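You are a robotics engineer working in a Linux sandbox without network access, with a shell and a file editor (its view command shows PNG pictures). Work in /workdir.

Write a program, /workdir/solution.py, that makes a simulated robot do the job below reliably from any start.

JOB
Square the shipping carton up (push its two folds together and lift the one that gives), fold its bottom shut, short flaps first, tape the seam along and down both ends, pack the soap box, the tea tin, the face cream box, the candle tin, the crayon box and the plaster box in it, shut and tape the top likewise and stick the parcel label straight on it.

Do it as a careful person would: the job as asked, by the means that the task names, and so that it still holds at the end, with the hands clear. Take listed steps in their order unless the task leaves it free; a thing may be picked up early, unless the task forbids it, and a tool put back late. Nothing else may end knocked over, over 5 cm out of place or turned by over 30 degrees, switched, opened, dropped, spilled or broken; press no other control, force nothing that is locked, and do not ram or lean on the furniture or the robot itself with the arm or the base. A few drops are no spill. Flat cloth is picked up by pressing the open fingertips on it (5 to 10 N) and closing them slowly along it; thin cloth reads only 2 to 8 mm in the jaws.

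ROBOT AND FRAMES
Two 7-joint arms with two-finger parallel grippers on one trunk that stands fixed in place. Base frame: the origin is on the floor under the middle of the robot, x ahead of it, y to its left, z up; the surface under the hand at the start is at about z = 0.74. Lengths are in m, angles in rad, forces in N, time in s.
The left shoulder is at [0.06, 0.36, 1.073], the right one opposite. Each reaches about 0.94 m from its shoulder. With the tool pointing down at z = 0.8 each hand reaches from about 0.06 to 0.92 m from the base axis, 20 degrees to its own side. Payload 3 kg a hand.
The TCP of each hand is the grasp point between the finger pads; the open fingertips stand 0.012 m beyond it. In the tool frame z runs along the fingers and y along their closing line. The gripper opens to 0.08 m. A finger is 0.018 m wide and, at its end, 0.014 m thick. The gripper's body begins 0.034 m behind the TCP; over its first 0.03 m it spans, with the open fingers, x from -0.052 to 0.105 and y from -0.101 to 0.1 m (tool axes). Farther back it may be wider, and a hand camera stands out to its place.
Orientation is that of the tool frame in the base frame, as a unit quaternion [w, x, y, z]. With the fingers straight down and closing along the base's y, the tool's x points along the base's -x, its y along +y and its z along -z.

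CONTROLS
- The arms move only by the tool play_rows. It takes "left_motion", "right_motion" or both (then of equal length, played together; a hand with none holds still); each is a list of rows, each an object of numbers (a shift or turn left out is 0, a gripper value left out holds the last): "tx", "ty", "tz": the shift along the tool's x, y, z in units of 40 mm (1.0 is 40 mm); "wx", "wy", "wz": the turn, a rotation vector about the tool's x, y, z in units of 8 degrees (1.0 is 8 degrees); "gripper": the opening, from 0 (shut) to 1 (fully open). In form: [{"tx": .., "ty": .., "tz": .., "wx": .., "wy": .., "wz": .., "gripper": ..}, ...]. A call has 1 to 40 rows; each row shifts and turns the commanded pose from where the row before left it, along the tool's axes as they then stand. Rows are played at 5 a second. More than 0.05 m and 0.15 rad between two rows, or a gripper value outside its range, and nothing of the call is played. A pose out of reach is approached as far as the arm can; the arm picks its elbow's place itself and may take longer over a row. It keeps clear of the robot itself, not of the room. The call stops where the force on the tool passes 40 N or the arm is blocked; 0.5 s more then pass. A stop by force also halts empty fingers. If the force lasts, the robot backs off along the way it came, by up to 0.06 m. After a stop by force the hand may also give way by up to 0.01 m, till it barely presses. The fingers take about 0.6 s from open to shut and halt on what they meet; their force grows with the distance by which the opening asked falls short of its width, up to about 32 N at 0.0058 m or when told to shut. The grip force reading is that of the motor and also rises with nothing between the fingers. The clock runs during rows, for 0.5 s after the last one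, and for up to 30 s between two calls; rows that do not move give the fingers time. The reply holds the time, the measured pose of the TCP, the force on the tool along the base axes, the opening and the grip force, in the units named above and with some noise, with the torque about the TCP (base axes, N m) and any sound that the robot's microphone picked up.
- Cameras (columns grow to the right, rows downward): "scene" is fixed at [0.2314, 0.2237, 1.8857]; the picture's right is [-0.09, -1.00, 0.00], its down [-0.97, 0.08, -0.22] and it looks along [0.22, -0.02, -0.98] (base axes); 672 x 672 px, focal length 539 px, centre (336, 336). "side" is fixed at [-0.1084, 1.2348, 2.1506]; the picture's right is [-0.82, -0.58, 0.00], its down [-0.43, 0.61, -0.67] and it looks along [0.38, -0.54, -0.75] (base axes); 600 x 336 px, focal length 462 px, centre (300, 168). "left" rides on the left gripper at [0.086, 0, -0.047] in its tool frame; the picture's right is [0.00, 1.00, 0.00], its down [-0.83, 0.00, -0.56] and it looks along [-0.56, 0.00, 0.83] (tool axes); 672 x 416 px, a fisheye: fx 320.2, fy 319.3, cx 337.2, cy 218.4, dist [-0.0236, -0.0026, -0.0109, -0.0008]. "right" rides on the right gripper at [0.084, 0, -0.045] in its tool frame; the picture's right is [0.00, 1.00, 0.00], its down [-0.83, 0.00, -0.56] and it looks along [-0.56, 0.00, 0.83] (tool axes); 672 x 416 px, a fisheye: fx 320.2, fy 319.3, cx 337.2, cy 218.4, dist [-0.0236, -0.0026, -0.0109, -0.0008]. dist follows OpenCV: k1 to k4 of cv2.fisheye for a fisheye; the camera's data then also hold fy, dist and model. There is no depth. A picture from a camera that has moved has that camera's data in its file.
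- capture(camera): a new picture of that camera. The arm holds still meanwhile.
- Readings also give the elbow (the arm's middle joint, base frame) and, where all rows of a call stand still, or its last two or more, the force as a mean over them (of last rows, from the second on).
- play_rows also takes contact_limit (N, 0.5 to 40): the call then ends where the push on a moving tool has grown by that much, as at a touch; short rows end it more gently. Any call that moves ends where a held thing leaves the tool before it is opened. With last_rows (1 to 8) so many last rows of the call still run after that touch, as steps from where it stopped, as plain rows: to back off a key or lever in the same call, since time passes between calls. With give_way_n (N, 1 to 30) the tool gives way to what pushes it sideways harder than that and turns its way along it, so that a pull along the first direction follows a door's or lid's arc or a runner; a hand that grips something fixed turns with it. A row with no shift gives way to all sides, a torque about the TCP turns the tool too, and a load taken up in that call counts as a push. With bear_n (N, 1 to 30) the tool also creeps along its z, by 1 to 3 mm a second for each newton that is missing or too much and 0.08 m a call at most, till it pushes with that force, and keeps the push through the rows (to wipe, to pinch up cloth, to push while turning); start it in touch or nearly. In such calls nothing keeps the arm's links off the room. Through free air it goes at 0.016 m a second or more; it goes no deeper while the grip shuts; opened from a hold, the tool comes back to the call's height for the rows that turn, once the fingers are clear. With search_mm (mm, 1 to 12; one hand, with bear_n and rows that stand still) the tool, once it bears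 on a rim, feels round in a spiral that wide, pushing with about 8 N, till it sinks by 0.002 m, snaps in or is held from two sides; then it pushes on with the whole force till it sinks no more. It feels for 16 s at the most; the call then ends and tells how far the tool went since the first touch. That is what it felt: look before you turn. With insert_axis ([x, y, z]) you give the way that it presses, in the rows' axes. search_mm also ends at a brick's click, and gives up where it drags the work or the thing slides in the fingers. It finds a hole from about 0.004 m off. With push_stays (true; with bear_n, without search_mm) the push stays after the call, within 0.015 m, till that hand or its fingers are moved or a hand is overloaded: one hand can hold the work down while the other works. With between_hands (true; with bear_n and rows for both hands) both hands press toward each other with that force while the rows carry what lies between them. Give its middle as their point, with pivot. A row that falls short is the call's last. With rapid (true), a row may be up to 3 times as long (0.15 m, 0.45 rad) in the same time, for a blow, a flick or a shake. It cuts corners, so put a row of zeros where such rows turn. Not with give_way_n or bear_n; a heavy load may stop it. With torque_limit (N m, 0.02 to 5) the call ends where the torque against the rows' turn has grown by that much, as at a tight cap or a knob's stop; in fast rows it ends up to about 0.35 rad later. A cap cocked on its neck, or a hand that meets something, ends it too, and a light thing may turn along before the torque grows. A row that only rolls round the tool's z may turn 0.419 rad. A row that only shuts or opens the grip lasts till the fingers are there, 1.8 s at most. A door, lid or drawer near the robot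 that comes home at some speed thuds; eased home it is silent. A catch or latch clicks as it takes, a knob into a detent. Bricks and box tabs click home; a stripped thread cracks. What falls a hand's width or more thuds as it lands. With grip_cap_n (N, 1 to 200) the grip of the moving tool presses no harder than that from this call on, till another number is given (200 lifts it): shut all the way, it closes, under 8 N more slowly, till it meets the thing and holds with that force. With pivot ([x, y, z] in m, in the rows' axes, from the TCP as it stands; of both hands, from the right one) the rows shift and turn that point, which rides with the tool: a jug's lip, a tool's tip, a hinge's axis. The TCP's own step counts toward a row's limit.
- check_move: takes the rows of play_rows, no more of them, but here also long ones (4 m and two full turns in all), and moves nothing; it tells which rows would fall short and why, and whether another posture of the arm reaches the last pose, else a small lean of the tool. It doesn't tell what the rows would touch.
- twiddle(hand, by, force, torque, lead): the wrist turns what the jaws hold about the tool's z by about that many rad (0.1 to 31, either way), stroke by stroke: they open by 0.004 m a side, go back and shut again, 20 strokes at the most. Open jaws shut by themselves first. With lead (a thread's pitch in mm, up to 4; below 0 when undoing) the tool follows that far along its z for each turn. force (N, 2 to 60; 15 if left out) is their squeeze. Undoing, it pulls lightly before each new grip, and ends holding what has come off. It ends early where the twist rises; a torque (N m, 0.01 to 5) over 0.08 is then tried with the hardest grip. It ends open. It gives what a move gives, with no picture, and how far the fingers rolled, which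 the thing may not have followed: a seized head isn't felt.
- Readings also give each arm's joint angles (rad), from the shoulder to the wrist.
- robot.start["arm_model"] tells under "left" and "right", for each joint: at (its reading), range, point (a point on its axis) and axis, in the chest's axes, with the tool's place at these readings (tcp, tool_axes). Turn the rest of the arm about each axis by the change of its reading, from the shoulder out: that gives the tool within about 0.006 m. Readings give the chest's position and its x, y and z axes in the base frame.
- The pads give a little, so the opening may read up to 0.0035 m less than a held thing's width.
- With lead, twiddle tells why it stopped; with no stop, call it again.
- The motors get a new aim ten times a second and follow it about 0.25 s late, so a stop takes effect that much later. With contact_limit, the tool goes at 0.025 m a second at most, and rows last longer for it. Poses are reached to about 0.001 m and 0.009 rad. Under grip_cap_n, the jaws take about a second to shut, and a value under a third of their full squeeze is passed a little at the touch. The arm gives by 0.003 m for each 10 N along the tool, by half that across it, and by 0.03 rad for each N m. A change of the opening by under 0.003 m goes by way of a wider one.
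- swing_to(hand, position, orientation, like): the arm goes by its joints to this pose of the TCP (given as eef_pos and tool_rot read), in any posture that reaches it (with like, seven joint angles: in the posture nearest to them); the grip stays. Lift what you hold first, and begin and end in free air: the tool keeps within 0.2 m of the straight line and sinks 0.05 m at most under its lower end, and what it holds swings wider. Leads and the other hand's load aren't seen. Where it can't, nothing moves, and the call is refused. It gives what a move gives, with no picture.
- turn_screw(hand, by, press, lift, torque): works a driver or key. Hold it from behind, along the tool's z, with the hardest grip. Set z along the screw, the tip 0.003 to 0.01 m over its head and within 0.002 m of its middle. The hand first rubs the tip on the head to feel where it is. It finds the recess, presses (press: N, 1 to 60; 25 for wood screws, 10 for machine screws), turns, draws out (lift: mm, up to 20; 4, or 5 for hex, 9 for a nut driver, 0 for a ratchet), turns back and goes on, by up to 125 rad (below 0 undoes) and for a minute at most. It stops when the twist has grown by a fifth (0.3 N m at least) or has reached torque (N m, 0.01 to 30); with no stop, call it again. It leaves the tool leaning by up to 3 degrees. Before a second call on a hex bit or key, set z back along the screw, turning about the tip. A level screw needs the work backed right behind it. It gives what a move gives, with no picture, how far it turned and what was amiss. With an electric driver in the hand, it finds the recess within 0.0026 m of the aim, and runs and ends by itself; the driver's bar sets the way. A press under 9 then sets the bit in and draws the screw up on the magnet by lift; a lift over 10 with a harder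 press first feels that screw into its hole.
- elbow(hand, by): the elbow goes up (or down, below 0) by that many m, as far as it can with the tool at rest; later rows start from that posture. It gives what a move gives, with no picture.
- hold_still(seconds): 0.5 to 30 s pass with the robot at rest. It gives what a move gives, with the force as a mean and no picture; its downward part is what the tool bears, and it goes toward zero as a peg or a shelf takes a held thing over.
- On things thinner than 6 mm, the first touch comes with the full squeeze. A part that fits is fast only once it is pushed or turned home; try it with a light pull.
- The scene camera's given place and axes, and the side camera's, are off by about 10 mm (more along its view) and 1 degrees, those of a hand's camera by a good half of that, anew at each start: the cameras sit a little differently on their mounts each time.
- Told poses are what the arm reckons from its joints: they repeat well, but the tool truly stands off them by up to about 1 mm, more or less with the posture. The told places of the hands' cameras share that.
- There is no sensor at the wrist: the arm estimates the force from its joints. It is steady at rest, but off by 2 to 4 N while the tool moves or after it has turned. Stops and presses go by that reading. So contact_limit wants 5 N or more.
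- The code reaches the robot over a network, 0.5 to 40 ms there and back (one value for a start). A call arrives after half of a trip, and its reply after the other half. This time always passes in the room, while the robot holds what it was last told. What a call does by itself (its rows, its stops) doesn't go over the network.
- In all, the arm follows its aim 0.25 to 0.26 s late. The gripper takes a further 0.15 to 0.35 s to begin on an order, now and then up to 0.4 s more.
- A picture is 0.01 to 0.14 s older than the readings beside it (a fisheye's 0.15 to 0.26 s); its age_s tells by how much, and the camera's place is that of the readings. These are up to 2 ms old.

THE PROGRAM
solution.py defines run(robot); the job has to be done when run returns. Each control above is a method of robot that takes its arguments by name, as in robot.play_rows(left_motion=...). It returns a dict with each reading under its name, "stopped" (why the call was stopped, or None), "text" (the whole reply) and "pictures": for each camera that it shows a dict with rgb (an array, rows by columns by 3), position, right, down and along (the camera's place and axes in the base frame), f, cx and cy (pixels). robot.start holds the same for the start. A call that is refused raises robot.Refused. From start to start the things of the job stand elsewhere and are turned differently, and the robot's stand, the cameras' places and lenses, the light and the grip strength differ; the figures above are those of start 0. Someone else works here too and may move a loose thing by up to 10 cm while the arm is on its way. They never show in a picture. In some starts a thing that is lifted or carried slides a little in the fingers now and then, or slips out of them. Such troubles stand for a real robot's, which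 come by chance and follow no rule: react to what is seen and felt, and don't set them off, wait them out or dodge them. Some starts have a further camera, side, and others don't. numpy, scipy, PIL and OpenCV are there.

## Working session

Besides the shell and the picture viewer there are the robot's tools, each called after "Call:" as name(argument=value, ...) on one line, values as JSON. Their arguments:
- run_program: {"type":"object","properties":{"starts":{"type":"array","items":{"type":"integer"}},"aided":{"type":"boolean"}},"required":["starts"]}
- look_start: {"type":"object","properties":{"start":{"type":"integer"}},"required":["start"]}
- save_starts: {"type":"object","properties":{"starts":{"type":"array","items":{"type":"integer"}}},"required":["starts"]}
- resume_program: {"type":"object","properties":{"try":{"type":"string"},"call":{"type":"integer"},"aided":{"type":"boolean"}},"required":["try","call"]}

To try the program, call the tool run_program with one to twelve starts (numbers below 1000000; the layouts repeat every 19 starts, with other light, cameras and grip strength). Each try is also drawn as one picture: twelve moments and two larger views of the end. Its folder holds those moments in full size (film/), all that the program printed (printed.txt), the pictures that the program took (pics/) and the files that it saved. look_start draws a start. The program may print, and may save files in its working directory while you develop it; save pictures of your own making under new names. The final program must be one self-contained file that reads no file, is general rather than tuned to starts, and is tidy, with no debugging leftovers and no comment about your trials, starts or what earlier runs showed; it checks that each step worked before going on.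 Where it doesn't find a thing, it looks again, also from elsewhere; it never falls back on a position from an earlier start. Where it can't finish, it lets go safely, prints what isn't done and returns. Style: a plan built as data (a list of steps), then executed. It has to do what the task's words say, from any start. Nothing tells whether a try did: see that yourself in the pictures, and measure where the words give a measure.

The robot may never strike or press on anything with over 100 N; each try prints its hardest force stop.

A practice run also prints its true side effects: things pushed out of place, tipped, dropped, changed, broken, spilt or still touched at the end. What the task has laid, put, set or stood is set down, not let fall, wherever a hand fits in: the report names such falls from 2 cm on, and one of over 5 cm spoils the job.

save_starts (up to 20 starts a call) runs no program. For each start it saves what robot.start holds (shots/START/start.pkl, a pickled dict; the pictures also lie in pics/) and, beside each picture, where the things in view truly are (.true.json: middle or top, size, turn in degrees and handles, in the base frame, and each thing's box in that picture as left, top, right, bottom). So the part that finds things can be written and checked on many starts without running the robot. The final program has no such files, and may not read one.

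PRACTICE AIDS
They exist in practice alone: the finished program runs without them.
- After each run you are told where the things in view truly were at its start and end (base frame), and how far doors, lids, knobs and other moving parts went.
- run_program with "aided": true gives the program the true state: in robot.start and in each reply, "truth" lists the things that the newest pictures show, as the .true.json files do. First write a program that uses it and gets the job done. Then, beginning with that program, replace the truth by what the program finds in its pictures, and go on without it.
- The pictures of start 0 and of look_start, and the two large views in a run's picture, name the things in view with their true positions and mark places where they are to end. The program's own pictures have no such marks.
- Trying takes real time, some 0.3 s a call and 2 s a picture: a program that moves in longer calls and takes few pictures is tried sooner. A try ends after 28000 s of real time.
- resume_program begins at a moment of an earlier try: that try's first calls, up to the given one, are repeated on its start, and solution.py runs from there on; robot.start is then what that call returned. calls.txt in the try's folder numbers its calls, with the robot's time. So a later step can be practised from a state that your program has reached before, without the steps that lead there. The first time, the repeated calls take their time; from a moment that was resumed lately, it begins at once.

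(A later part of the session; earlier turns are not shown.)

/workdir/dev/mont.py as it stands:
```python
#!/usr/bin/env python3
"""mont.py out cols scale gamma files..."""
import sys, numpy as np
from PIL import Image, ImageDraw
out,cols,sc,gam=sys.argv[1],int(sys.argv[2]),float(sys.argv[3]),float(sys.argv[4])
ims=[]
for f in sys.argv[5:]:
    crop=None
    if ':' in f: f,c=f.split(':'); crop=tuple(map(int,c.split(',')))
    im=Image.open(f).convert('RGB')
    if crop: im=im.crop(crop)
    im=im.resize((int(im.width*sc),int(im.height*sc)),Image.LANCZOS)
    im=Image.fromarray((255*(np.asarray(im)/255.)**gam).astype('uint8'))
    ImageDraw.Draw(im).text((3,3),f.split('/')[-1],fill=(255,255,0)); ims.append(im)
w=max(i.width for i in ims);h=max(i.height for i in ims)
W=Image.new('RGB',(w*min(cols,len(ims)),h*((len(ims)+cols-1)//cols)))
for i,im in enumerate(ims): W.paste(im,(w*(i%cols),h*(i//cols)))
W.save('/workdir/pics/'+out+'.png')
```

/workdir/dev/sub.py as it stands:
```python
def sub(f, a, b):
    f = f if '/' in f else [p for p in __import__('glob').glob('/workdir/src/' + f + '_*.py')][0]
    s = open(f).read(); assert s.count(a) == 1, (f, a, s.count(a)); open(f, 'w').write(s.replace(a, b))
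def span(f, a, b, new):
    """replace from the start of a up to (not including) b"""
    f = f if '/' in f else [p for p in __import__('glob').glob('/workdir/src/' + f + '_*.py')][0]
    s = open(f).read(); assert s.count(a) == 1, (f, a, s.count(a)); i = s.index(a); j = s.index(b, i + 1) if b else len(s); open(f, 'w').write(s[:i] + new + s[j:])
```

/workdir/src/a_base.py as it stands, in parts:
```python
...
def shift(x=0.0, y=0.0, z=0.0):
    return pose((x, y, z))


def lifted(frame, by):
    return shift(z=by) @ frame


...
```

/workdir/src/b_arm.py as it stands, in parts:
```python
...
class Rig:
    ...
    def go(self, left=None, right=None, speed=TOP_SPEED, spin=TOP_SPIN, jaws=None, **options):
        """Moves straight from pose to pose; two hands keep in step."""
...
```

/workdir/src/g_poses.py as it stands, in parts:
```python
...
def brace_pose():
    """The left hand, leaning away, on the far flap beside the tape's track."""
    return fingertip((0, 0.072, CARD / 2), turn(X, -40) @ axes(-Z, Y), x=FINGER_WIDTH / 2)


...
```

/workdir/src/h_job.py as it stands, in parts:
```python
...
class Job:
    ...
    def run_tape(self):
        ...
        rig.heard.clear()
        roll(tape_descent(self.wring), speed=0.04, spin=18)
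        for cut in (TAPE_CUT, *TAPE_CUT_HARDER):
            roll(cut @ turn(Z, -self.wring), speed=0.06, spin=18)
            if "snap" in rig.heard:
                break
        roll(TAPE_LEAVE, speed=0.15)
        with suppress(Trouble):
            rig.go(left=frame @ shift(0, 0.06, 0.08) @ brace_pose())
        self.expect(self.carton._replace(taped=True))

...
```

View /workdir/pics/p1.png

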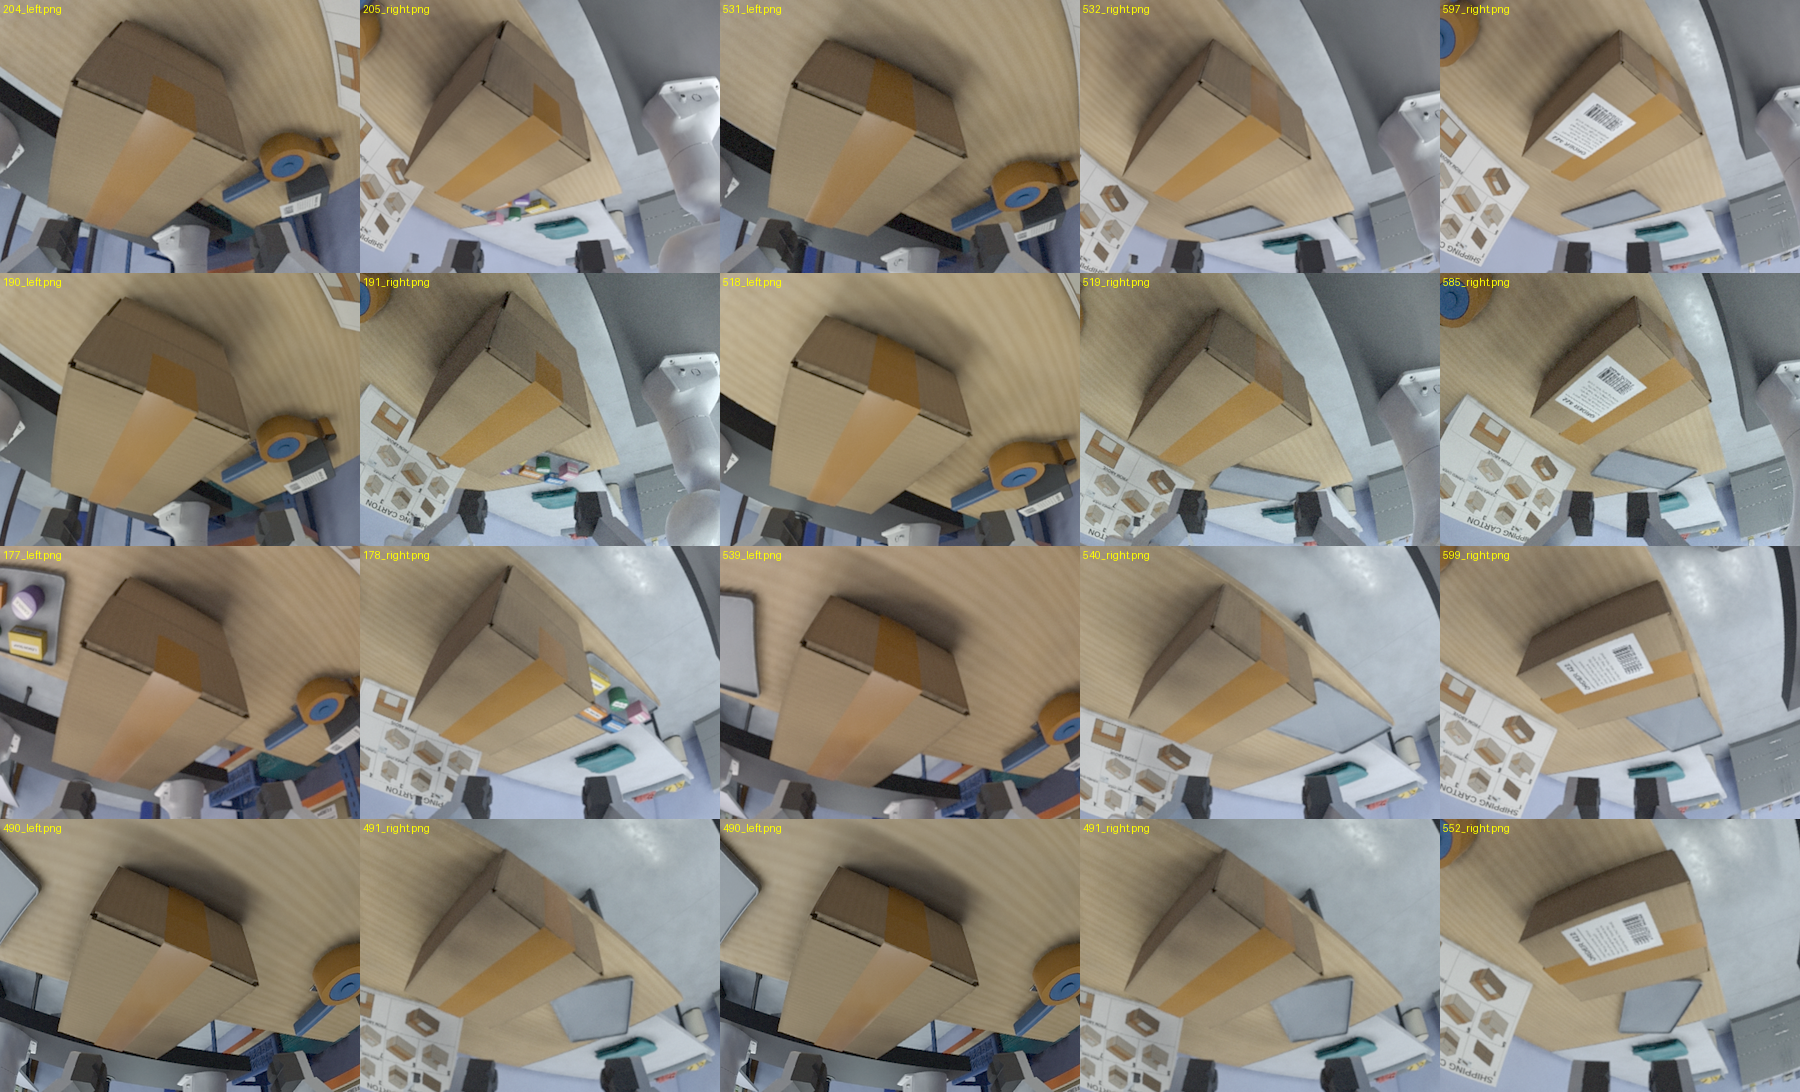

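View /workdir/pics/p2.png

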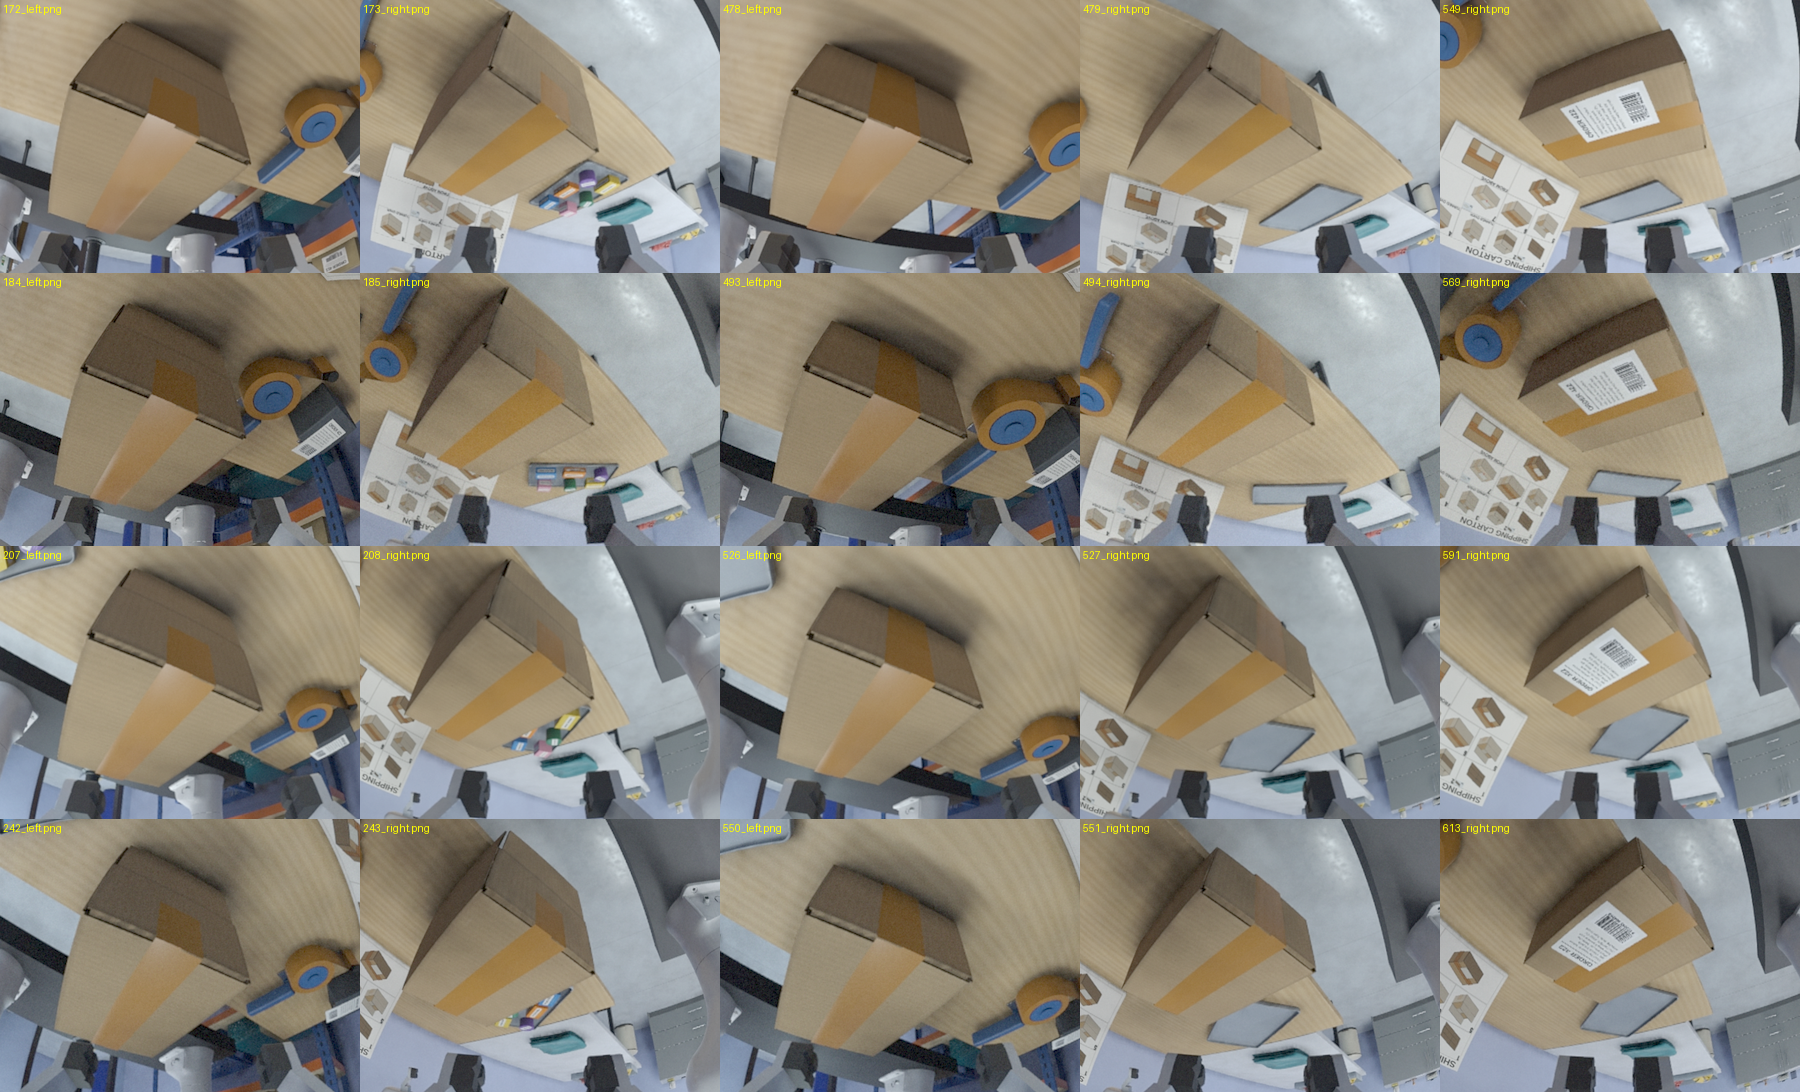

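```bash
cd /workdir; grep -n "def square" -B32 -A52 src/h_job.py; grep -n -i "squar\|def fold_" -A12 src/g_poses.py | head -120; for r in 1029 1032 1033; do ls runs/087_start$r/pics/*.png | xargs -n1 basename | head -56 | tr '\n' ' ' | sed 's/.png//g; s/_left/L/g; s/_right/R/g'; echo; done
```

```text
254-        border = border_balls(oblong(-0.122, -0.138, 0.292, 0.138, 0.01))
255-        needed = np.concatenate([border, hands_at(stop_pose(-0.01), raise_pose(2, 0, -0.01))])
256-        middle = shift(WIDTH / 2)
257-
258-        def cost(spot):
259-            way = [placed(between(self.flat @ middle, spot, share) @ inv(middle), border) for share in sweep(0, 1, 0.1)]
260-            gaps = clearance(np.array(way), rig.boxes(but=("table", "carton", "stand")))
261-            overhang = self.table[0, 3] - apply(spot, (-0.205, -0.07, 0))[0]
262-            return (15 * max(min(gaps[0], 0.012) - gaps.min(), overhang, 0) + (yaw_of(spot) + 90) ** 2 / 4000
263-                    + 6 * max(0.325 - self.left_span(spot @ shift(-0.1, 0, WIDTH / 2)), 0)
264-                    - self.widest_angle(spot @ inv(middle)) / 50)
265-
266-        spot = self.free_spot(placed(inv(middle), needed), self.flat @ middle, range(-110, -64, 5), 0.12, cost)
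267-        slant = np.clip((-90 - yaw_of(self.flat)) / 3, -22, 22)
268-
269-        def hands(*stations):
270-            return {hand: [lifted(drag_pose(hand, between(self.flat @ middle, spot, share) @ inv(middle), slant), z)
271-                           for share, z in stations] for hand in HANDS}
272-
273-        rig.reach(**hands((0, 0.2)), jaws=dict.fromkeys(HANDS, 0.004))
274-        self.see_flat()
275-        slide = [(share, -0.004) for share in sweep(0, 1, 1 / (1 + apart(self.flat, spot)[1] // 10))]
276-        rig.reach(**hands((0, 0.012), *slide))
277-        rig.go(**hands(slide[0]), speed=0.025)
278-        rig.go(**hands(*slide), speed=0.05)
279-        rig.rise(*HANDS)
280-        self.flat = spot @ inv(middle)
281-        rig.reach(self.flat @ shift(0.03, 0, 0.22) @ stop_pose(0),
282-                  self.flat @ shift(-0.02, -0.05, 0.22) @ raise_pose(2, 0), jaws={"left": 0.03, "right": OPEN})
283-        if apart(self.see_flat() @ middle, spot)[0] > 0.02:
284-            raise Trouble("the flat carton has not followed the hands")
285-
286:    def square(self):
287-        """Pushes the folds together, lifts the right one, and bends the creases past square."""
288-        rig, flat, angle, unopened = self.rig, self.flat, 12, self.carton is None
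289-
290-        def arc(start, end):
291-            return [flat @ raise_pose(a) for a in sweep(start, end, 5)]
292-
293-        if unopened:
294-            right = flat @ raise_pose(2, 0.0005, -0.01)
295-        elif abs(self.carton.skew) > 12:
296-            angle = 90 - self.carton.skew
297-            flat = self.carton.frame @ inv(Carton.lying(shift(drift(angle)), angle).frame)
298-            flat[2, 3], angle = TABLE, max(angle - 4, 4)  # the inner finger presses it down to a known angle
299-            right = flat @ raise_pose(angle, press=-0.012)
300-        else:
301-            return
302-        rig.room["carton"], left, last = [], flat @ stop_pose(-0.01), self.widest_angle(flat)
303-        rig.reach([lifted(left, 0.03 if unopened else 0.17), left], [lifted(right, 0.03), right, *arc(angle, last)],
304-                  jaws={"left": 0.03, "right": OPEN})
305-        rig.go(left=lifted(left, 0.012), speed=0.08)
306-        if not rig.go(right=lifted(right, 0.006), contact_limit=20):
307-            raise Trouble("the right hand has no room beside the carton")
308-        for lift in (0.0005, 0.0012, 0.0019):  # higher, if the fingertips catch on the table
309-            if rig.go(lifted(np.array([left, flat @ stop_pose(0.008)]), lift),
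310-                      [right, flat @ raise_pose(2, 0.0005) if unopened else right], speed=0.01, contact_limit=JOLT):
311-                break
312-        self.expect(Carton.lying(flat @ shift(0.045), 88), *(Carton.lying(flat, a) for a in (68, 48, 28, 12, 2)))
313-        # The squeeze is eased where the carton begins to slide over the table.
314-        stops = [flat @ stop_pose(np.interp(a, (35, 55), (0.008, 0))) for a in sweep(angle, 90, 5)]
315-        try:
316-            if unopened:
317-                rig.go(right=[flat @ raise_pose(a, 0.0005) for a in (5, 8, 12, 16, 20, 25, 30, 35, 40)], speed=0.04)
318-                rig.wait(1)
319-                rig.go(right=[flat @ raise_pose(*at) for at in ((30, 0.001, -0.002), (20, 0.003, -0.008),
320-                                                                (12, 0.007, -0.012))], speed=0.08)
321-            rig.go(lifted(np.array(stops), lift), arc(angle, 90), speed=0.08)
322-        except Trouble:
323-            rig.retreat(right=pose(flat[:3, :3] @ (0.06, 0, 0.06)) @ rig.aim["right"], speed=0.05)
324-            raise
325-        rig.retreat(left=[flat @ shift(-x, 0, z) @ stop_pose(0) for x, z in ((0.02, 0.02), (0.05, 0.1))])
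326-        rig.reach(left=flat @ shift(-0.07, 0.07, 0.21) @ stop_pose(0))
327-        rig.go(right=arc(95, last - 7), speed=0.08)
328-        rig.go(right=arc(last - 4, last), contact_limit=15)
329-        rig.wait(4)
330-        rig.go(right=arc(last - 5, 85) + [flat @ shift(0.02, 0, 0.05) @ raise_pose(85, 0)], speed=0.12)
331-        if abs(self.see_carton().skew) > 12:
332-            raise Trouble("the carton is not square")
333-
334-    def tumble(self, start, end, half, first, last, rename=lambda carton: carton):
335-        """Both hands squeeze the carton, lift it, and roll it by swinging from the first angle to the last.
336-
337-        start and end are level frames midway between the hands, with x toward the right hand.
338-        """
000L 000R 000_scene 000_side 003L 004R 008L 009R 012L 013R 017L 018R 021L 022R 026L 027R 035L 036R 060L 061R 073L 074R 085L 086R 098L 099R 121R 125R 170R 173L 174R 182L 183R 193L 194R 204L 205R 215L 216R 223L 224R 232L 233R 236L 242L 247R 260L 263L 268L 274R 286L 290L 295L 300R 313L 316L 
000L 000R 000_scene 000_side 003L 004R 008L 009R 012L 013R 017L 018R 021L 022R 026L 027R 036L 037R 064L 065R 088L 089R 104L 105R 116L 117R 129L 130R 153R 156R 200R 203L 204R 207L 208R 221L 222R 232L 233R 243L 244R 252L 253R 260L 261R 264L 270L 278R 295L 298L 304L 309R 321L 325L 332L 337R 
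000L 000R 000_scene 000_side 003L 004R 008L 009R 012L 013R 017L 018R 021L 022R 026L 027R 035L 036R 062L 063R 069L 070R 074L 075R 089L 090R 113L 114R 133L 134R 148L 149R 159L 160R 168L 169R 192R 196R 234R 237L 238R 242L 243R 256L 257R 266L 267R 277L 278R 286L 287R 294L 295R 298L 304L 312R xargs: basename: terminated by signal 13
xargs: basename: terminated by signal 13
xargs: basename: terminated by signal 13
```

```bash
cd /workdir; dev/lg 086_start1023 3 3 | cut -c1-220; dev/lg 086_start1024 3 3 | cut -c1-220
```

```text
--- 086_start1023
== 3 square the carton up (call 78,cpu 70,19:02)
WAY right .24 swings 0
WAY left .03 swings 1 [-.3 -.3 .5 2.6 .4 .8 -1.5] [-.5 .3 .5 2.7 0. .1 -1.4]
 #79 play1 t=158.9 L(.469,.269,1.014) F(1,1,-2) o30.1 | 
 #80 swin t=160.5 L(.458,.311,.823) F(-1,1,-1) o30.1 | 
 #81 play1 t=161.3 L(.458,.311,.783) F(0,0,-1) o30.1 | 
 #82 play5 t=162.8 R(.529,-.087,.797) F(0,-0,0) o79.7 | 
 #83 play2 t=163.8 L(.458,.311,.765) F(0,-1,-0) o30.1 | 
 #84 play1 t=165.2 R(.529,-.088,.773) F(-2,1,0) o79.7 | 
 #85 play15 t=168.7 L(.461,.297,.754) F(-2,15,1) o30.1 d(-1,3,0) R(.529,-.081,.766) F(2,-12,1) o80.0 d(3,-8,-1) | 
 #86 play18 t=172.8 R(.523,-.039,.873) F(1,-13,9) o80.0 d(4,-6,2) | lw=41 
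 #88 play8 t=176.5 R(.529,-.086,.789) F(1,1,-0) o79.7 | lw=10 C=482,163,742,-80,0 
 #89 play18 t=180.3 L(.462,.308,.757) F(0,2,1) o30.1 d(2,7,3) R(.513,.032,.921) F(0,-3,1) o80.0 d(12,-40,2) | lw=69 C=484,171,742,-80,0 STOP stopped in row 17 (right hand): the force on the tool passe
 #90 play9 t=182.6 R(.521,-.025,.982) F(0,-1,1) o79.7 d(-2,2,1) | lw=12 C=484,165,742,-79,0 
TROUBLE square:1883>go:484
Trouble in the step 'square the carton up': stopped in row 17 (right hand): the force on the tool passed its limit at 40 N
 #92 play1 t=183.8 L(.461,.307,.756) F(-1,2,-1) o40.0 | 
 #93 play13 t=186.9 L(.461,.304,.956) F(0,2,-1) o40.0 d(-1,-3,-1) R(.522,-.025,1.071) F(0,-0,1) o79.7 d(-1,3,1) | 
 #94 play7 t=189.0 L(.421,.267,1.067) F(-1,-0,-0) o40.0 d(1,-5,-1) R(.390,-.014,1.069) F(2,-1,2) o79.7 d(-1,2,2) | 
 #95 swin t=189.8 L(.421,.267,1.066) F(0,1,1) o40.0 | 
ANCHOR left .06 margin .37
 #96 swin t=190.6 R(.390,-.013,1.069) F(3,-1,2) o79.7 | 
ANCHOR right .00 margin .49
 #97 play1 t=191.3 L(.420,.272,1.067) F(2,1,-1) o40.0 R(.391,-.016,1.067) F(2,-2,2) o79.7 | 
CARTON (.449,.077,-79) sk 76 [0 0 0 0] moved [77. 1.] err [-0. 3.] 0 -1 0
== 3 square the carton up (call 100,cpu 80,19:04)
 #101 play9 t=200.2 L(.457,.307,.923) F(-0,1,-1) o30.1 R(.532,-.088,.814) F(1,-0,0) o79.7 | 
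 #102 play10 t=202.7 L(.457,.307,.764) F(1,1,1) o30.1 | 
 #103 play1 t=204.1 R(.532,-.088,.789) F(-0,-0,0) o79.7 | 
 #104 play15 t=206.0 L(.458,.308,.754) F(-1,0,-2) o30.1 d(-3,18,0) R(.532,-.088,.785) F(-1,1,-0) o79.7 | lw=10 STOP stopped in row 7 (left hand): the force on the tool passed its limit at 40 N
 #105 play10 t=208.5 L(.461,.290,.754) F(1,2,-1) o30.1 R(.532,-.089,.783) F(0,-0,0) o79.7 | C=484,161,742,-79,0 
 #106 play19 t=212.9 L(.459,.298,.754) F(0,3,1) o30.1 R(.502,.068,.919) F(1,-4,1) o80.0 | lw=101 C=492,122,742,-79,0 
 #107 play3 t=214.7 L(.450,.347,.853) F(2,0,-2) o30.1 | C=491,127,742,-79,0 
 #108 play3 t=216.6 L(.514,.380,.963) F(2,-1,-1) o30.1 | 
 #109 play8 t=218.7 R(.484,.160,.882) F(2,-2,-0) o79.8 | C=487,146,742,-79,0 
 #110 play2 t=220.0 R(.483,.172,.873) F(-1,-2,9) o79.8 d(1,-1,4) | C=488,149,742,-79,0 
 #112 play13 t=227.6 R(.507,.041,.981) F(-0,0,0) o79.7 | lw=89 C=487,147,742,-79,0 
 #113 play7 t=229.8 L(.420,.268,1.068) F(-0,-0,-0) o30.1 R(.391,-.020,1.067) F(1,0,1) o79.7 | 
CARTON (.436,.137,-79) sk 2 [0 0 0 0] moved [25. 0.] err [-1. 2.] 0 0 0
--- 086_start1024
== 3 square the carton up (call 32,cpu 26,18:58)
 #33 play5 t=60.0 L(.588,.272,.783) F(1,-3,-1) o29.5 R(.601,-.131,.797) F(0,-0,0) o79.9 | 
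 #34 play2 t=60.9 L(.588,.273,.765) F(-1,-4,-1) o29.5 | 
 #35 play1 t=63.2 R(.601,-.132,.774) F(-2,-0,0) o79.9 | 
 #36 play15 t=66.7 L(.589,.258,.754) F(0,8,1) o29.5 d(0,5,0) R(.601,-.123,.767) F(1,-8,-0) o79.9 d(1,-5,-1) | C=598,129,742,-88,0 
 #37 play18 t=70.8 R(.601,-.082,.873) F(-0,-8,5) o79.9 d(2,-5,2) | lw=41 
 #39 play8 t=74.4 R(.601,-.131,.791) F(1,1,-0) o79.9 | lw=10 C=597,124,742,-88,0 
 #40 play18 t=78.6 L(.591,.274,.758) F(0,25,8) o29.5 d(3,13,5) R(.600,.022,.930) F(0,-15,18) o79.9 d(4,-7,11) | lw=84 C=600,121,742,-88,0 
 #41 play3 t=80.5 L(.587,.312,.854) F(1,1,1) o29.5 | lw=88 C=599,118,742,-88,0 
 #42 play3 t=81.6 L(.656,.333,.965) F(0,-0,-1) o29.5 | 
 #43 play8 t=83.7 R(.594,.121,.883) F(-0,1,1) o79.9 | lw=130 C=600,107,742,-88,0 
 #44 play2 t=85.0 R(.594,.133,.873) F(1,-2,7) o79.9 d(2,-1,4) | lw=135 C=600,110,742,-88,0 
 #46 play13 t=92.6 R(.597,-.000,.981) F(-0,-1,-0) o79.9 | lw=89 
 #47 play8 t=95.5 L(.494,.220,1.068) F(1,-0,0) o29.5 R(.494,-.056,1.067) F(1,0,-1) o79.9 | 
CARTON (.547,.104,-88) sk 1 [0 0 0 0] moved [23. 0.] err [-2. -1.] 0 0 0
```

```bash
cd /workdir; grep -n -A16 "^def stop_pose\|^def raise_pose\|^def drift" src/g_poses.py | head -70; for f in runs/08[1-6]*/log.txt; do awk '/== 3 square/{s=1} /== 4 /{s=0} s&&/play1[89] .*L\(.*R\(/{print FILENAME, $0}' $f | sed 's/runs.//; s/.log.txt//; s/0\././g' | cut -c1-215; done; python3 dev/mont.py m 4 0.65 0.6 runs/087_start1029/pics/18[23]_*.png runs/087_start1032/pics/06[45]*.png runs/087_start1033/pics/0{62,63,69,70,74,75,89,90}*.png; sed -n 30,62p runs/087_start1032/calls.txt | tr '\n' ';'; echo;  sed -n 30,110p runs/087_start1033/calls.txt | tr '\n' ';'
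```

```text
25:def stop_pose(press):
26-    """The left hand, with the edges of its fingertips against the lower layer of the left fold."""
27-    return fingertip((press - LENGTH / 2, 0, 0.0028), turn(Y, -10) @ DOWN, x=-FINGER_WIDTH / 2)
28-
29-
30:def drift(angle):
31-    """How far the left hand's body has shifted the carton, once the left wall has risen against it."""
32-    return np.interp(angle, (55, 90), (0, 0.021))
33-
34-
35:def raise_pose(angle, under=None, press=None):
36-    """The right hand, when the short walls stand at angle.
37-
38-    The outer finger pushes and lifts the right fold, with its tip this far under the crease;
39-    the inner fingertip bears on the top once that is over 0.0104.
40-    """
41-    if under is None:
42-        under = np.interp(angle, (20, 80, 92), (0.007, 0.0104, 0.0135))
43-    if press is None:
44-        press = np.interp(angle, (2, 8, 20, 40, 88, 100), (0.004, 0.011, 0.009, 0.005, 0.005, 0.002))
45-    beyond = max(CARD * sin(angle) - 0.001, 0) * (under > CARD) - under * min(cos(angle), 0) / sin(angle)
46-    point = (LENGTH / 2 + drift(angle) + WIDTH * cos(angle) + beyond - press, 0, CARD + WIDTH * sin(angle) - under)
47-    return fingertip(point, turn(Y, 10) @ axes(-Z, -Y), y=-OPEN / 2)
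48-
49-
50-def squeeze_pose(side, half, swing):
51-    """Open fingertips on a wall; both hands swing about the x axis to tumble the carton."""
082_start1007   #42 play18 t=84.1 L(.474,.390,.754) F(3,7,3) o3.1 d(2,1,0) R(.450,.156,.920) F(0,-3,4) o8.0 d(1,-1,1) | lw=101 C=454,212,742,-96,0 
082_start1009   #39 play18 t=73.7 L(.655,.147,.754) F(2,6,0) o29.8 R(.618,-.084,.920) F(-2,-2,2) o8.0 | lw=100 C=631,-29,742,-99,0 
082_start1010   #39 play18 t=73.5 L(.537,.189,.759) F(-3,21,11) o29.9 d(0,7,5) R(.581,-.053,.931) F(3,-12,22) o79.9 d(4,-5,12) | lw=89 C=565,31,742,-80,0 
082_start1011   #42 play18 t=78.6 L(.610,.317,.758) F(1,25,6) o29.9 d(3,12,5) R(.593,.065,.931) F(-2,-16,23) o8.1 d(4,-7,12) | lw=85 C=598,161,742,-94,0 
082_start1012   #42 play18 t=81.5 L(.583,.394,.754) F(0,5,-1) o29.9 R(.562,.160,.919) F(-0,-2,5) o79.9 | lw=101 C=567,216,742,-95,0 
082_start1013   #42 play18 t=82.9 L(.450,.291,.756) F(0,15,7) o29.7 d(2,4,3) R(.457,.053,.931) F(-3,-7,24) o79.9 d(3,-1,12) | lw=94 C=453,122,742,-89,0 
082_start1014   #56 play18 t=97.7 L(.453,.296,.758) F(0,2,-0) o29.8 d(3,4,4) R(.486,.048,.931) F(0,-2,1) o8.0 d(8,-13,12) | lw=87 C=471,137,742,-83,0 STOP stopped in row 18 (right hand): the force on the tool passed
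082_start68   #42 play18 t=81.5 L(.527,.434,.759) F(-2,20,9) o3.0 d(2,8,5) R(.529,.190,.931) F(-2,-9,21) o8.0 d(4,-4,12) | lw=92 C=526,270,742,-90,0 
086_start1015   #43 play18 t=84.0 L(.539,.302,.758) F(3,25,6) o3.0 d(3,9,5) R(.523,.055,.931) F(-1,-13,23) o8.0 d(4,-5,12) | lw=88 C=527,143,742,-94,0 
086_start1016   #43 play18 t=81.7 L(.451,.368,.753) F(-2,6,-1) o3.3 R(.475,.135,.920) F(1,-5,2) o79.9 | lw=101 C=467,191,742,-84,0 
086_start1017   #40 play18 t=75.2 L(.516,.239,.754) F(-1,3,0) o3.0 R(.524,.003,.919) F(-1,-3,4) o8.0 | lw=100 C=520,61,742,-88,0 
086_start1018   #43 play18 t=83.9 L(.533,.429,.759) F(1,24,8) o3.1 d(1,10,5) R(.536,.180,.931) F(1,-15,25) o8.0 d(5,-6,11) | lw=86 C=533,274,742,-90,0 
086_start1020   #43 play18 t=86.9 L(.592,.374,.758) F(2,26,10) o3.5 d(3,11,5) R(.578,.125,.931) F(-0,-15,19) o79.9 d(4,-6,12) | lw=87 C=579,217,742,-94,0 
086_start1023   #89 play18 t=18.3 L(.462,.308,.757) F(0,2,1) o3.1 d(2,7,3) R(.513,.032,.921) F(0,-3,1) o8.0 d(12,-40,2) | lw=69 C=484,171,742,-80,0 STOP stopped in row 17 (right hand): the force on the tool passed i
086_start1023   #106 play19 t=212.9 L(.459,.298,.754) F(0,3,1) o3.1 R(.502,.068,.919) F(1,-4,1) o8.0 | lw=101 C=492,122,742,-79,0 
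086_start1024   #40 play18 t=78.6 L(.591,.274,.758) F(0,25,8) o29.5 d(3,13,5) R(.600,.022,.930) F(0,-15,18) o79.9 d(4,-7,11) | lw=84 C=600,121,742,-88,0 
086_start1025   #47 play18 t=97.0 L(.400,.400,.754) F(-1,6,3) o3.0 R(.461,.173,.919) F(0,-4,5) o8.1 | lw=101 C=446,227,742,-75,0 
30 53.6 s hold_still;31 53.6 s capture;32 53.6 s capture;33 60.8 s play_rows;34 61.5 s play_rows;35 63.3 s swing_to;36 64.0 s play_rows;37 64.9 s play_rows;38 66.3 s play_rows;39 69.9 s play_rows;40 74.0 s play_rows;41 75.5 s hold_still;42 77.6 s play_rows;43 81.8 s play_rows;44 84.1 s play_rows;45 85.0 s play_rows;46 88.2 s play_rows;47 90.5 s play_rows;48 91.2 s play_rows;49 93.3 s swing_to;50 95.5 s swing_to;51 96.2 s play_rows;52 97.2 s hold_still;53 97.2 s capture;54 97.2 s capture;55 108.5 s play_rows;56 109.7 s play_rows;57 111.2 s swing_to;58 111.9 s play_rows;59 112.7 s swing_to;60 113.5 s play_rows;61 116.0 s play_rows;62 117.4 s play_rows;
30 52.1 s hold_still;31 52.1 s capture;32 52.2 s capture;33 59.4 s play_rows;34 60.1 s play_rows;35 61.8 s swing_to;36 62.5 s play_rows;37 63.5 s play_rows;38 64.9 s play_rows;39 68.5 s play_rows;40 72.6 s play_rows;41 74.1 s hold_still;42 76.2 s play_rows;43 80.4 s play_rows;44 81.7 s play_rows;45 83.0 s play_rows;46 85.1 s play_rows;47 86.4 s play_rows;48 90.9 s hold_still;49 94.0 s play_rows;50 96.0 s play_rows;51 97.0 s hold_still;52 97.0 s capture;53 97.1 s capture;54 102.6 s play_rows;55 103.3 s play_rows;56 104.4 s play_rows;57 105.5 s hold_still;58 105.5 s capture;59 105.5 s capture;60 109.8 s play_rows;61 110.8 s hold_still;62 110.9 s capture;63 110.9 s capture;64 113.0 s play_rows;65 114.6 s swing_to;66 115.5 s play_rows;67 116.2 s play_rows;68 118.8 s swing_to;69 119.5 s play_rows;70 120.9 s play_rows;71 121.8 s play_rows;72 122.7 s play_rows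;73 125.5 s play_rows;74 126.5 s hold_still;75 126.5 s capture;76 126.5 s capture;77 134.2 s play_rows;78 134.9 s play_rows;79 137.2 s swing_to;80 137.9 s play_rows;81 138.8 s play_rows;82 140.3 s play_rows;83 143.8 s play_rows;84 148.0 s play_rows;85 149.5 s hold_still;86 151.6 s play_rows;87 155.8 s play_rows;88 158.2 s play_rows;89 159.1 s play_rows;90 162.2 s play_rows;91 164.2 s play_rows;92 165.0 s swing_to;93 165.7 s play_rows;94 166.8 s hold_still;95 166.8 s capture;96 166.8 s capture;97 173.9 s play_rows;98 174.7 s swing_to;99 175.4 s play_rows;100 178.0 s play_rows;101 179.5 s play_rows;102 183.0 s play_rows;103 186.9 s play_rows;104 188.2 s play_rows;105 189.5 s play_rows;106 191.7 s play_rows;107 192.9 s play_rows;108 197.4 s hold_still;109 200.6 s play_rows;110 202.5 s play_rows;
```

View /workdir/pics/m.png

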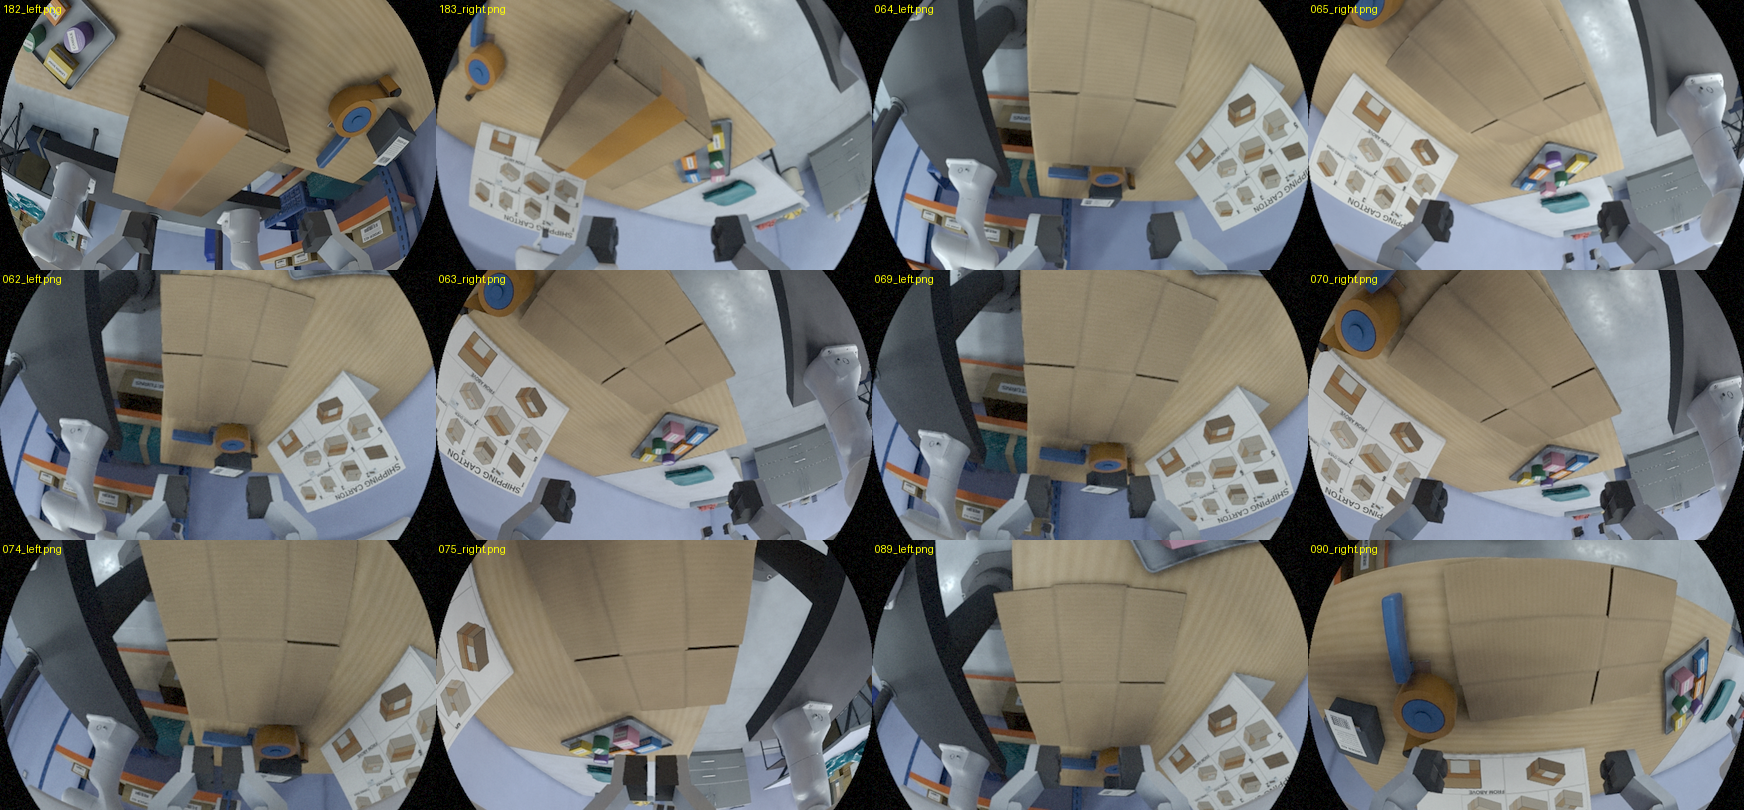

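```bash
cd /workdir; for f in runs/08[1-6]*/log.txt runs/07[0-7]*/log.txt; do awk '/== 3 square/{s=1} /== 4 /{s=0} s&&/play1[89] .*L\(.*R\(/{print FILENAME, q, "##", p, "##", $0} {if ($0 ~ /play/) {q=p; p=$0}}' $f | sed -E 's/runs.//; s/.log.txt//; s/#[0-9]+ play[0-9]+ t=[0-9.]+//g; s/C=[-0-9,]+//g; s/ o[0-9.]+//g; s/([LR])\([-0-9.]+,[-0-9.]+,0/\1(/g' | cut -c1-215; done; cat dev/exe.py; cat dev/res
```

```text
082_start1007    R(.873) F(-1,-14,10) d(2,-5,2) | lw=41  ##    R(.789) F(1,1,2) | lw=11   ##    L(.754) F(3,7,3) d(2,1,0) R(.920) F(0,-3,4) d(1,-1,1) | lw=101  
082_start1009    R(.873) F(-3,-11,5) d(0,-4,2) | lw=41   ##    R(.789) F(-2,1,-0) | lw=11   ##    L(.754) F(2,6,0) R(.920) F(-2,-2,2) | lw=100  
082_start1010    R(.873) F(3,-10,5) d(2,-5,2) | lw=41  ##    R(.790) F(-0,-2,1) | lw=10   ##    L(.759) F(-3,21,11) d(0,7,5) R(.931) F(3,-12,22) d(4,-5,12) | lw=89  
082_start1011    R(.873) F(-1,-12,6) d(2,-6,2) | lw=41  ##    R(.790) F(0,-0,1) | lw=10   ##    L(.758) F(1,25,6) d(3,12,5) R(.931) F(-2,-16,23) d(4,-7,12) | lw=85  
082_start1012    R(.873) F(-1,-13,9) d(2,-4,1) | lw=42  ##    R(.789) F(1,1,2) | lw=11   ##    L(.754) F(0,5,-1) R(.919) F(-0,-2,5) | lw=101  
082_start1013    R(.874) F(-0,-15,9) d(2,-5,3) | lw=42  ##    R(.790) F(-1,-2,0) | lw=10   ##    L(.756) F(0,15,7) d(2,4,3) R(.931) F(-3,-7,24) d(3,-1,12) | lw=94  
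082_start1014    R(.874) F(1,-12,8) d(3,-4,3) | lw=42  ##    R(.791) F(1,-0,-2) | lw=10   ##    L(.758) F(0,2,-0) d(3,4,4) R(.931) F(0,-2,1) d(8,-13,12) | lw=87  STOP stopped in row 18 (right hand): the force on the
082_start68    R(.874) F(-2,-11,8) d(3,-5,3) | lw=42  ##    R(.790) F(-1,-0,1) | lw=11   ##    L(.759) F(-2,20,9) d(2,8,5) R(.931) F(-2,-9,21) d(4,-4,12) | lw=92  
086_start1015    R(.873) F(-4,-11,6) d(2,-6,2) | lw=41  ##    R(.790) F(-0,0,-1) | lw=10   ##    L(.758) F(3,25,6) d(3,9,5) R(.931) F(-1,-13,23) d(4,-5,12) | lw=88  
086_start1016    R(.874) F(2,-14,6) d(3,-5,3) | lw=41  ##    R(.790) F(2,-1,-1) | lw=11   ##    L(.753) F(-2,6,-1) R(.920) F(1,-5,2) | lw=101  
086_start1017    R(.873) F(-0,-12,6) d(2,-5,2) | lw=41  ##    R(.790) F(-0,0,1) | lw=11   ##    L(.754) F(-1,3,0) R(.919) F(-1,-3,4) | lw=100  
086_start1018    R(.873) F(-1,-12,8) d(2,-5,1) | lw=41  ##    R(.790) F(2,0,3) | lw=10   ##    L(.759) F(1,24,8) d(1,10,5) R(.931) F(1,-15,25) d(5,-6,11) | lw=86  
086_start1020    R(.873) F(-0,-12,7) d(2,-5,2) | lw=41  ##    R(.790) F(0,0,1) | lw=10   ##    L(.758) F(2,26,10) d(3,11,5) R(.931) F(-0,-15,19) d(4,-6,12) | lw=87  
086_start1023    R(.873) F(1,-13,9) d(4,-6,2) | lw=41  ##    R(.789) F(1,1,-0) | lw=10   ##    L(.757) F(0,2,1) d(2,7,3) R(.921) F(0,-3,1) d(12,-40,2) | lw=69  STOP stopped in row 17 (right hand): the force on the t
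086_start1023    L(.754) F(-1,0,-2) d(-3,18,0) R(.785) F(-1,1,-0) | lw=10 STOP stopped in row 7 (left hand): the force on the tool passed its limit at 40 N (the readings are from after the  ##    L(.754) F(1,2,-1) R
086_start1024    R(.873) F(-0,-8,5) d(2,-5,2) | lw=41  ##    R(.791) F(1,1,-0) | lw=10   ##    L(.758) F(0,25,8) d(3,13,5) R(.930) F(0,-15,18) d(4,-7,11) | lw=84  
086_start1025    R(.874) F(-0,-14,8) d(4,-5,3) | lw=42  ##    R(.790) F(-2,1,1) | lw=11   ##    L(.754) F(-1,6,3) R(.919) F(0,-4,5) | lw=101  
077_start68    R(.874) F(-1,-13,6) | lw=41  ##    R(.791) F(1,-0,0) | lw=10   ##    L(.756) F(0,12,6) R(.930) F(-0,-5,18) | lw=99  

def state_of(job):
    d = {k: tuple(v) if isinstance(v, Carton) else v for k, v in vars(job).items() if k not in ('rig', 'eyes', 'put_down', 'otherwise')}
    d['items'] = {n: i.place for n, i in job.items.items()}
    return dict(job=d, aim=job.rig.aim, load=job.rig.load, joints={h: job.rig.joints(h) for h in HANDS}, opening={h: job.rig.opening(h) for h in HANDS}, room={n: [(b.frame, b.half, isinstance(b, Drum)) for b in bs] for n, bs in job.rig.room.items()}, eyes={k: v for k, v in vars(job.eyes).items() if k in ('mounts', 'wood')}, ang=ANG)
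def restore(job, s):
    vars(job).update(s['job']); job.tries = Counter(); job.items = {i.name: i._replace(place=job.items[i.name]) for i in ITEMS if i.name in job.items}; job.carton = job.carton and Carton(*job.carton); job.rig.aim, job.rig.load = s['aim'], s['load']
    job.rig.room = {n: [(Drum if d else Box)(f, -h, h) for f, h, d in bs] for n, bs in s['room'].items()}; vars(job.eyes).update(s['eyes']); ANG.update(s['ang'])
    if len(job.rig.load['right']): job.put_down['right'] = job.lower_gun if not job.rig.room['gun'] else lambda: 0
def run(robot):
    global SPY, JOB
    SPY = Spy(robot); JOB = job = Job(SPY); states = {}; first = 0
    if 'RESUME' in globals():
        first, SPY.n, s, globals()['LAST'] = min(pickle.loads(zlib.decompress(base64.b64decode(RESUME))), key=lambda e: sum(norm(pickle.loads(e[2])['joints'][h] - job.rig.joints(h)) for h in HANDS)); restore(job, pickle.loads(s))
    def wrapped(k, step):
        def action(job, *a):
            global STEP; STEP = k
            states.setdefault(k, (k, SPY.n, pickle.dumps(state_of(job)))); pickle.dump(states, open('states.pkl', 'wb'))
            print(f'== {k} {step.title} (call {SPY.n}, cpu {time.process_time():.0f}, {time.strftime("%H:%M")})')
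            try: step.action(job, *a)
            except (Trouble, robot.Refused) as e:
                where = '>'.join(f'{f.name}:{f.lineno}' for f in traceback.extract_tb(e.__traceback__)[1:3]); print('TROUBLE', where); builtins.print(f'trouble {k} #{SPY.n} {where} {str(e)[:70]}')
                SPY.capture(camera='scene'); raise
        return step._replace(action=action)
    try: left = execute(job, [wrapped(*ks) for ks in enumerate(PLAN)][:globals().get('LAST', 99) + 1], first)
    except Exception: print(traceback.format_exc()); builtins.print('CRASH', traceback.format_exc()[-300:]); return
    builtins.print('flaws', job.flaws, 'left', len(left))
#!/bin/bash
# res "run:first:last run:first:last ..." [extra parts] -> solution.py for resume_program
cd /workdir; spec=$1; shift
python3 - <<P
import pickle, zlib, base64, glob
all = []
for s in "$spec".split():
    d, k, last = s.split(':'); d = d.replace('_', '_start') if 'start' not in d else d
    e = pickle.load(open(f'runs/{d}/states.pkl', 'rb'))[int(k)]; all.append((*e, int(last))); print(d, 'call', e[1])
open('/tmp/resume.py', 'w').write(f"RESUME = {base64.b64encode(zlib.compress(pickle.dumps(all)))!r}\n")
P
./build dev/wrap.py dev/aid.py dev/exe.py /tmp/resume.py "$@"
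```

```bash
cd /workdir; cat > /tmp/e.py <<'E'
exec(open('/workdir/dev/sub.py').read())
sub('h','self.rig, self.flat, 12, self.carton is None','self.rig, self.flat, 9.5, self.carton is None')
sub('h','(12, 0.007, -0.012))], speed=0.08)','(angle, 0.007, -0.012))], speed=0.08)')
sub('h','rig.go(left=frame @ shift(0, 0.06, 0.08) @ brace_pose())','rig.go(left=[lifted(brace, 0.015), frame @ shift(0, 0.06, 0.08) @ brace_pose()])')
E
python3 /tmp/e.py; grep -n -A4 "^def sweep" src/a_base.py; echo "LAST = 3" > /tmp/last.py; ./build dev/wrap.py dev/aid.py dev/exe.py /tmp/last.py
```

```text
103:def sweep(start, end, step):
104-    """Evenly spaced values from start to end, no farther apart than step."""
105-    return np.linspace(start, end, math.ceil(abs(end - start) / step) + 1)
106-
107-
2846 solution.py
```

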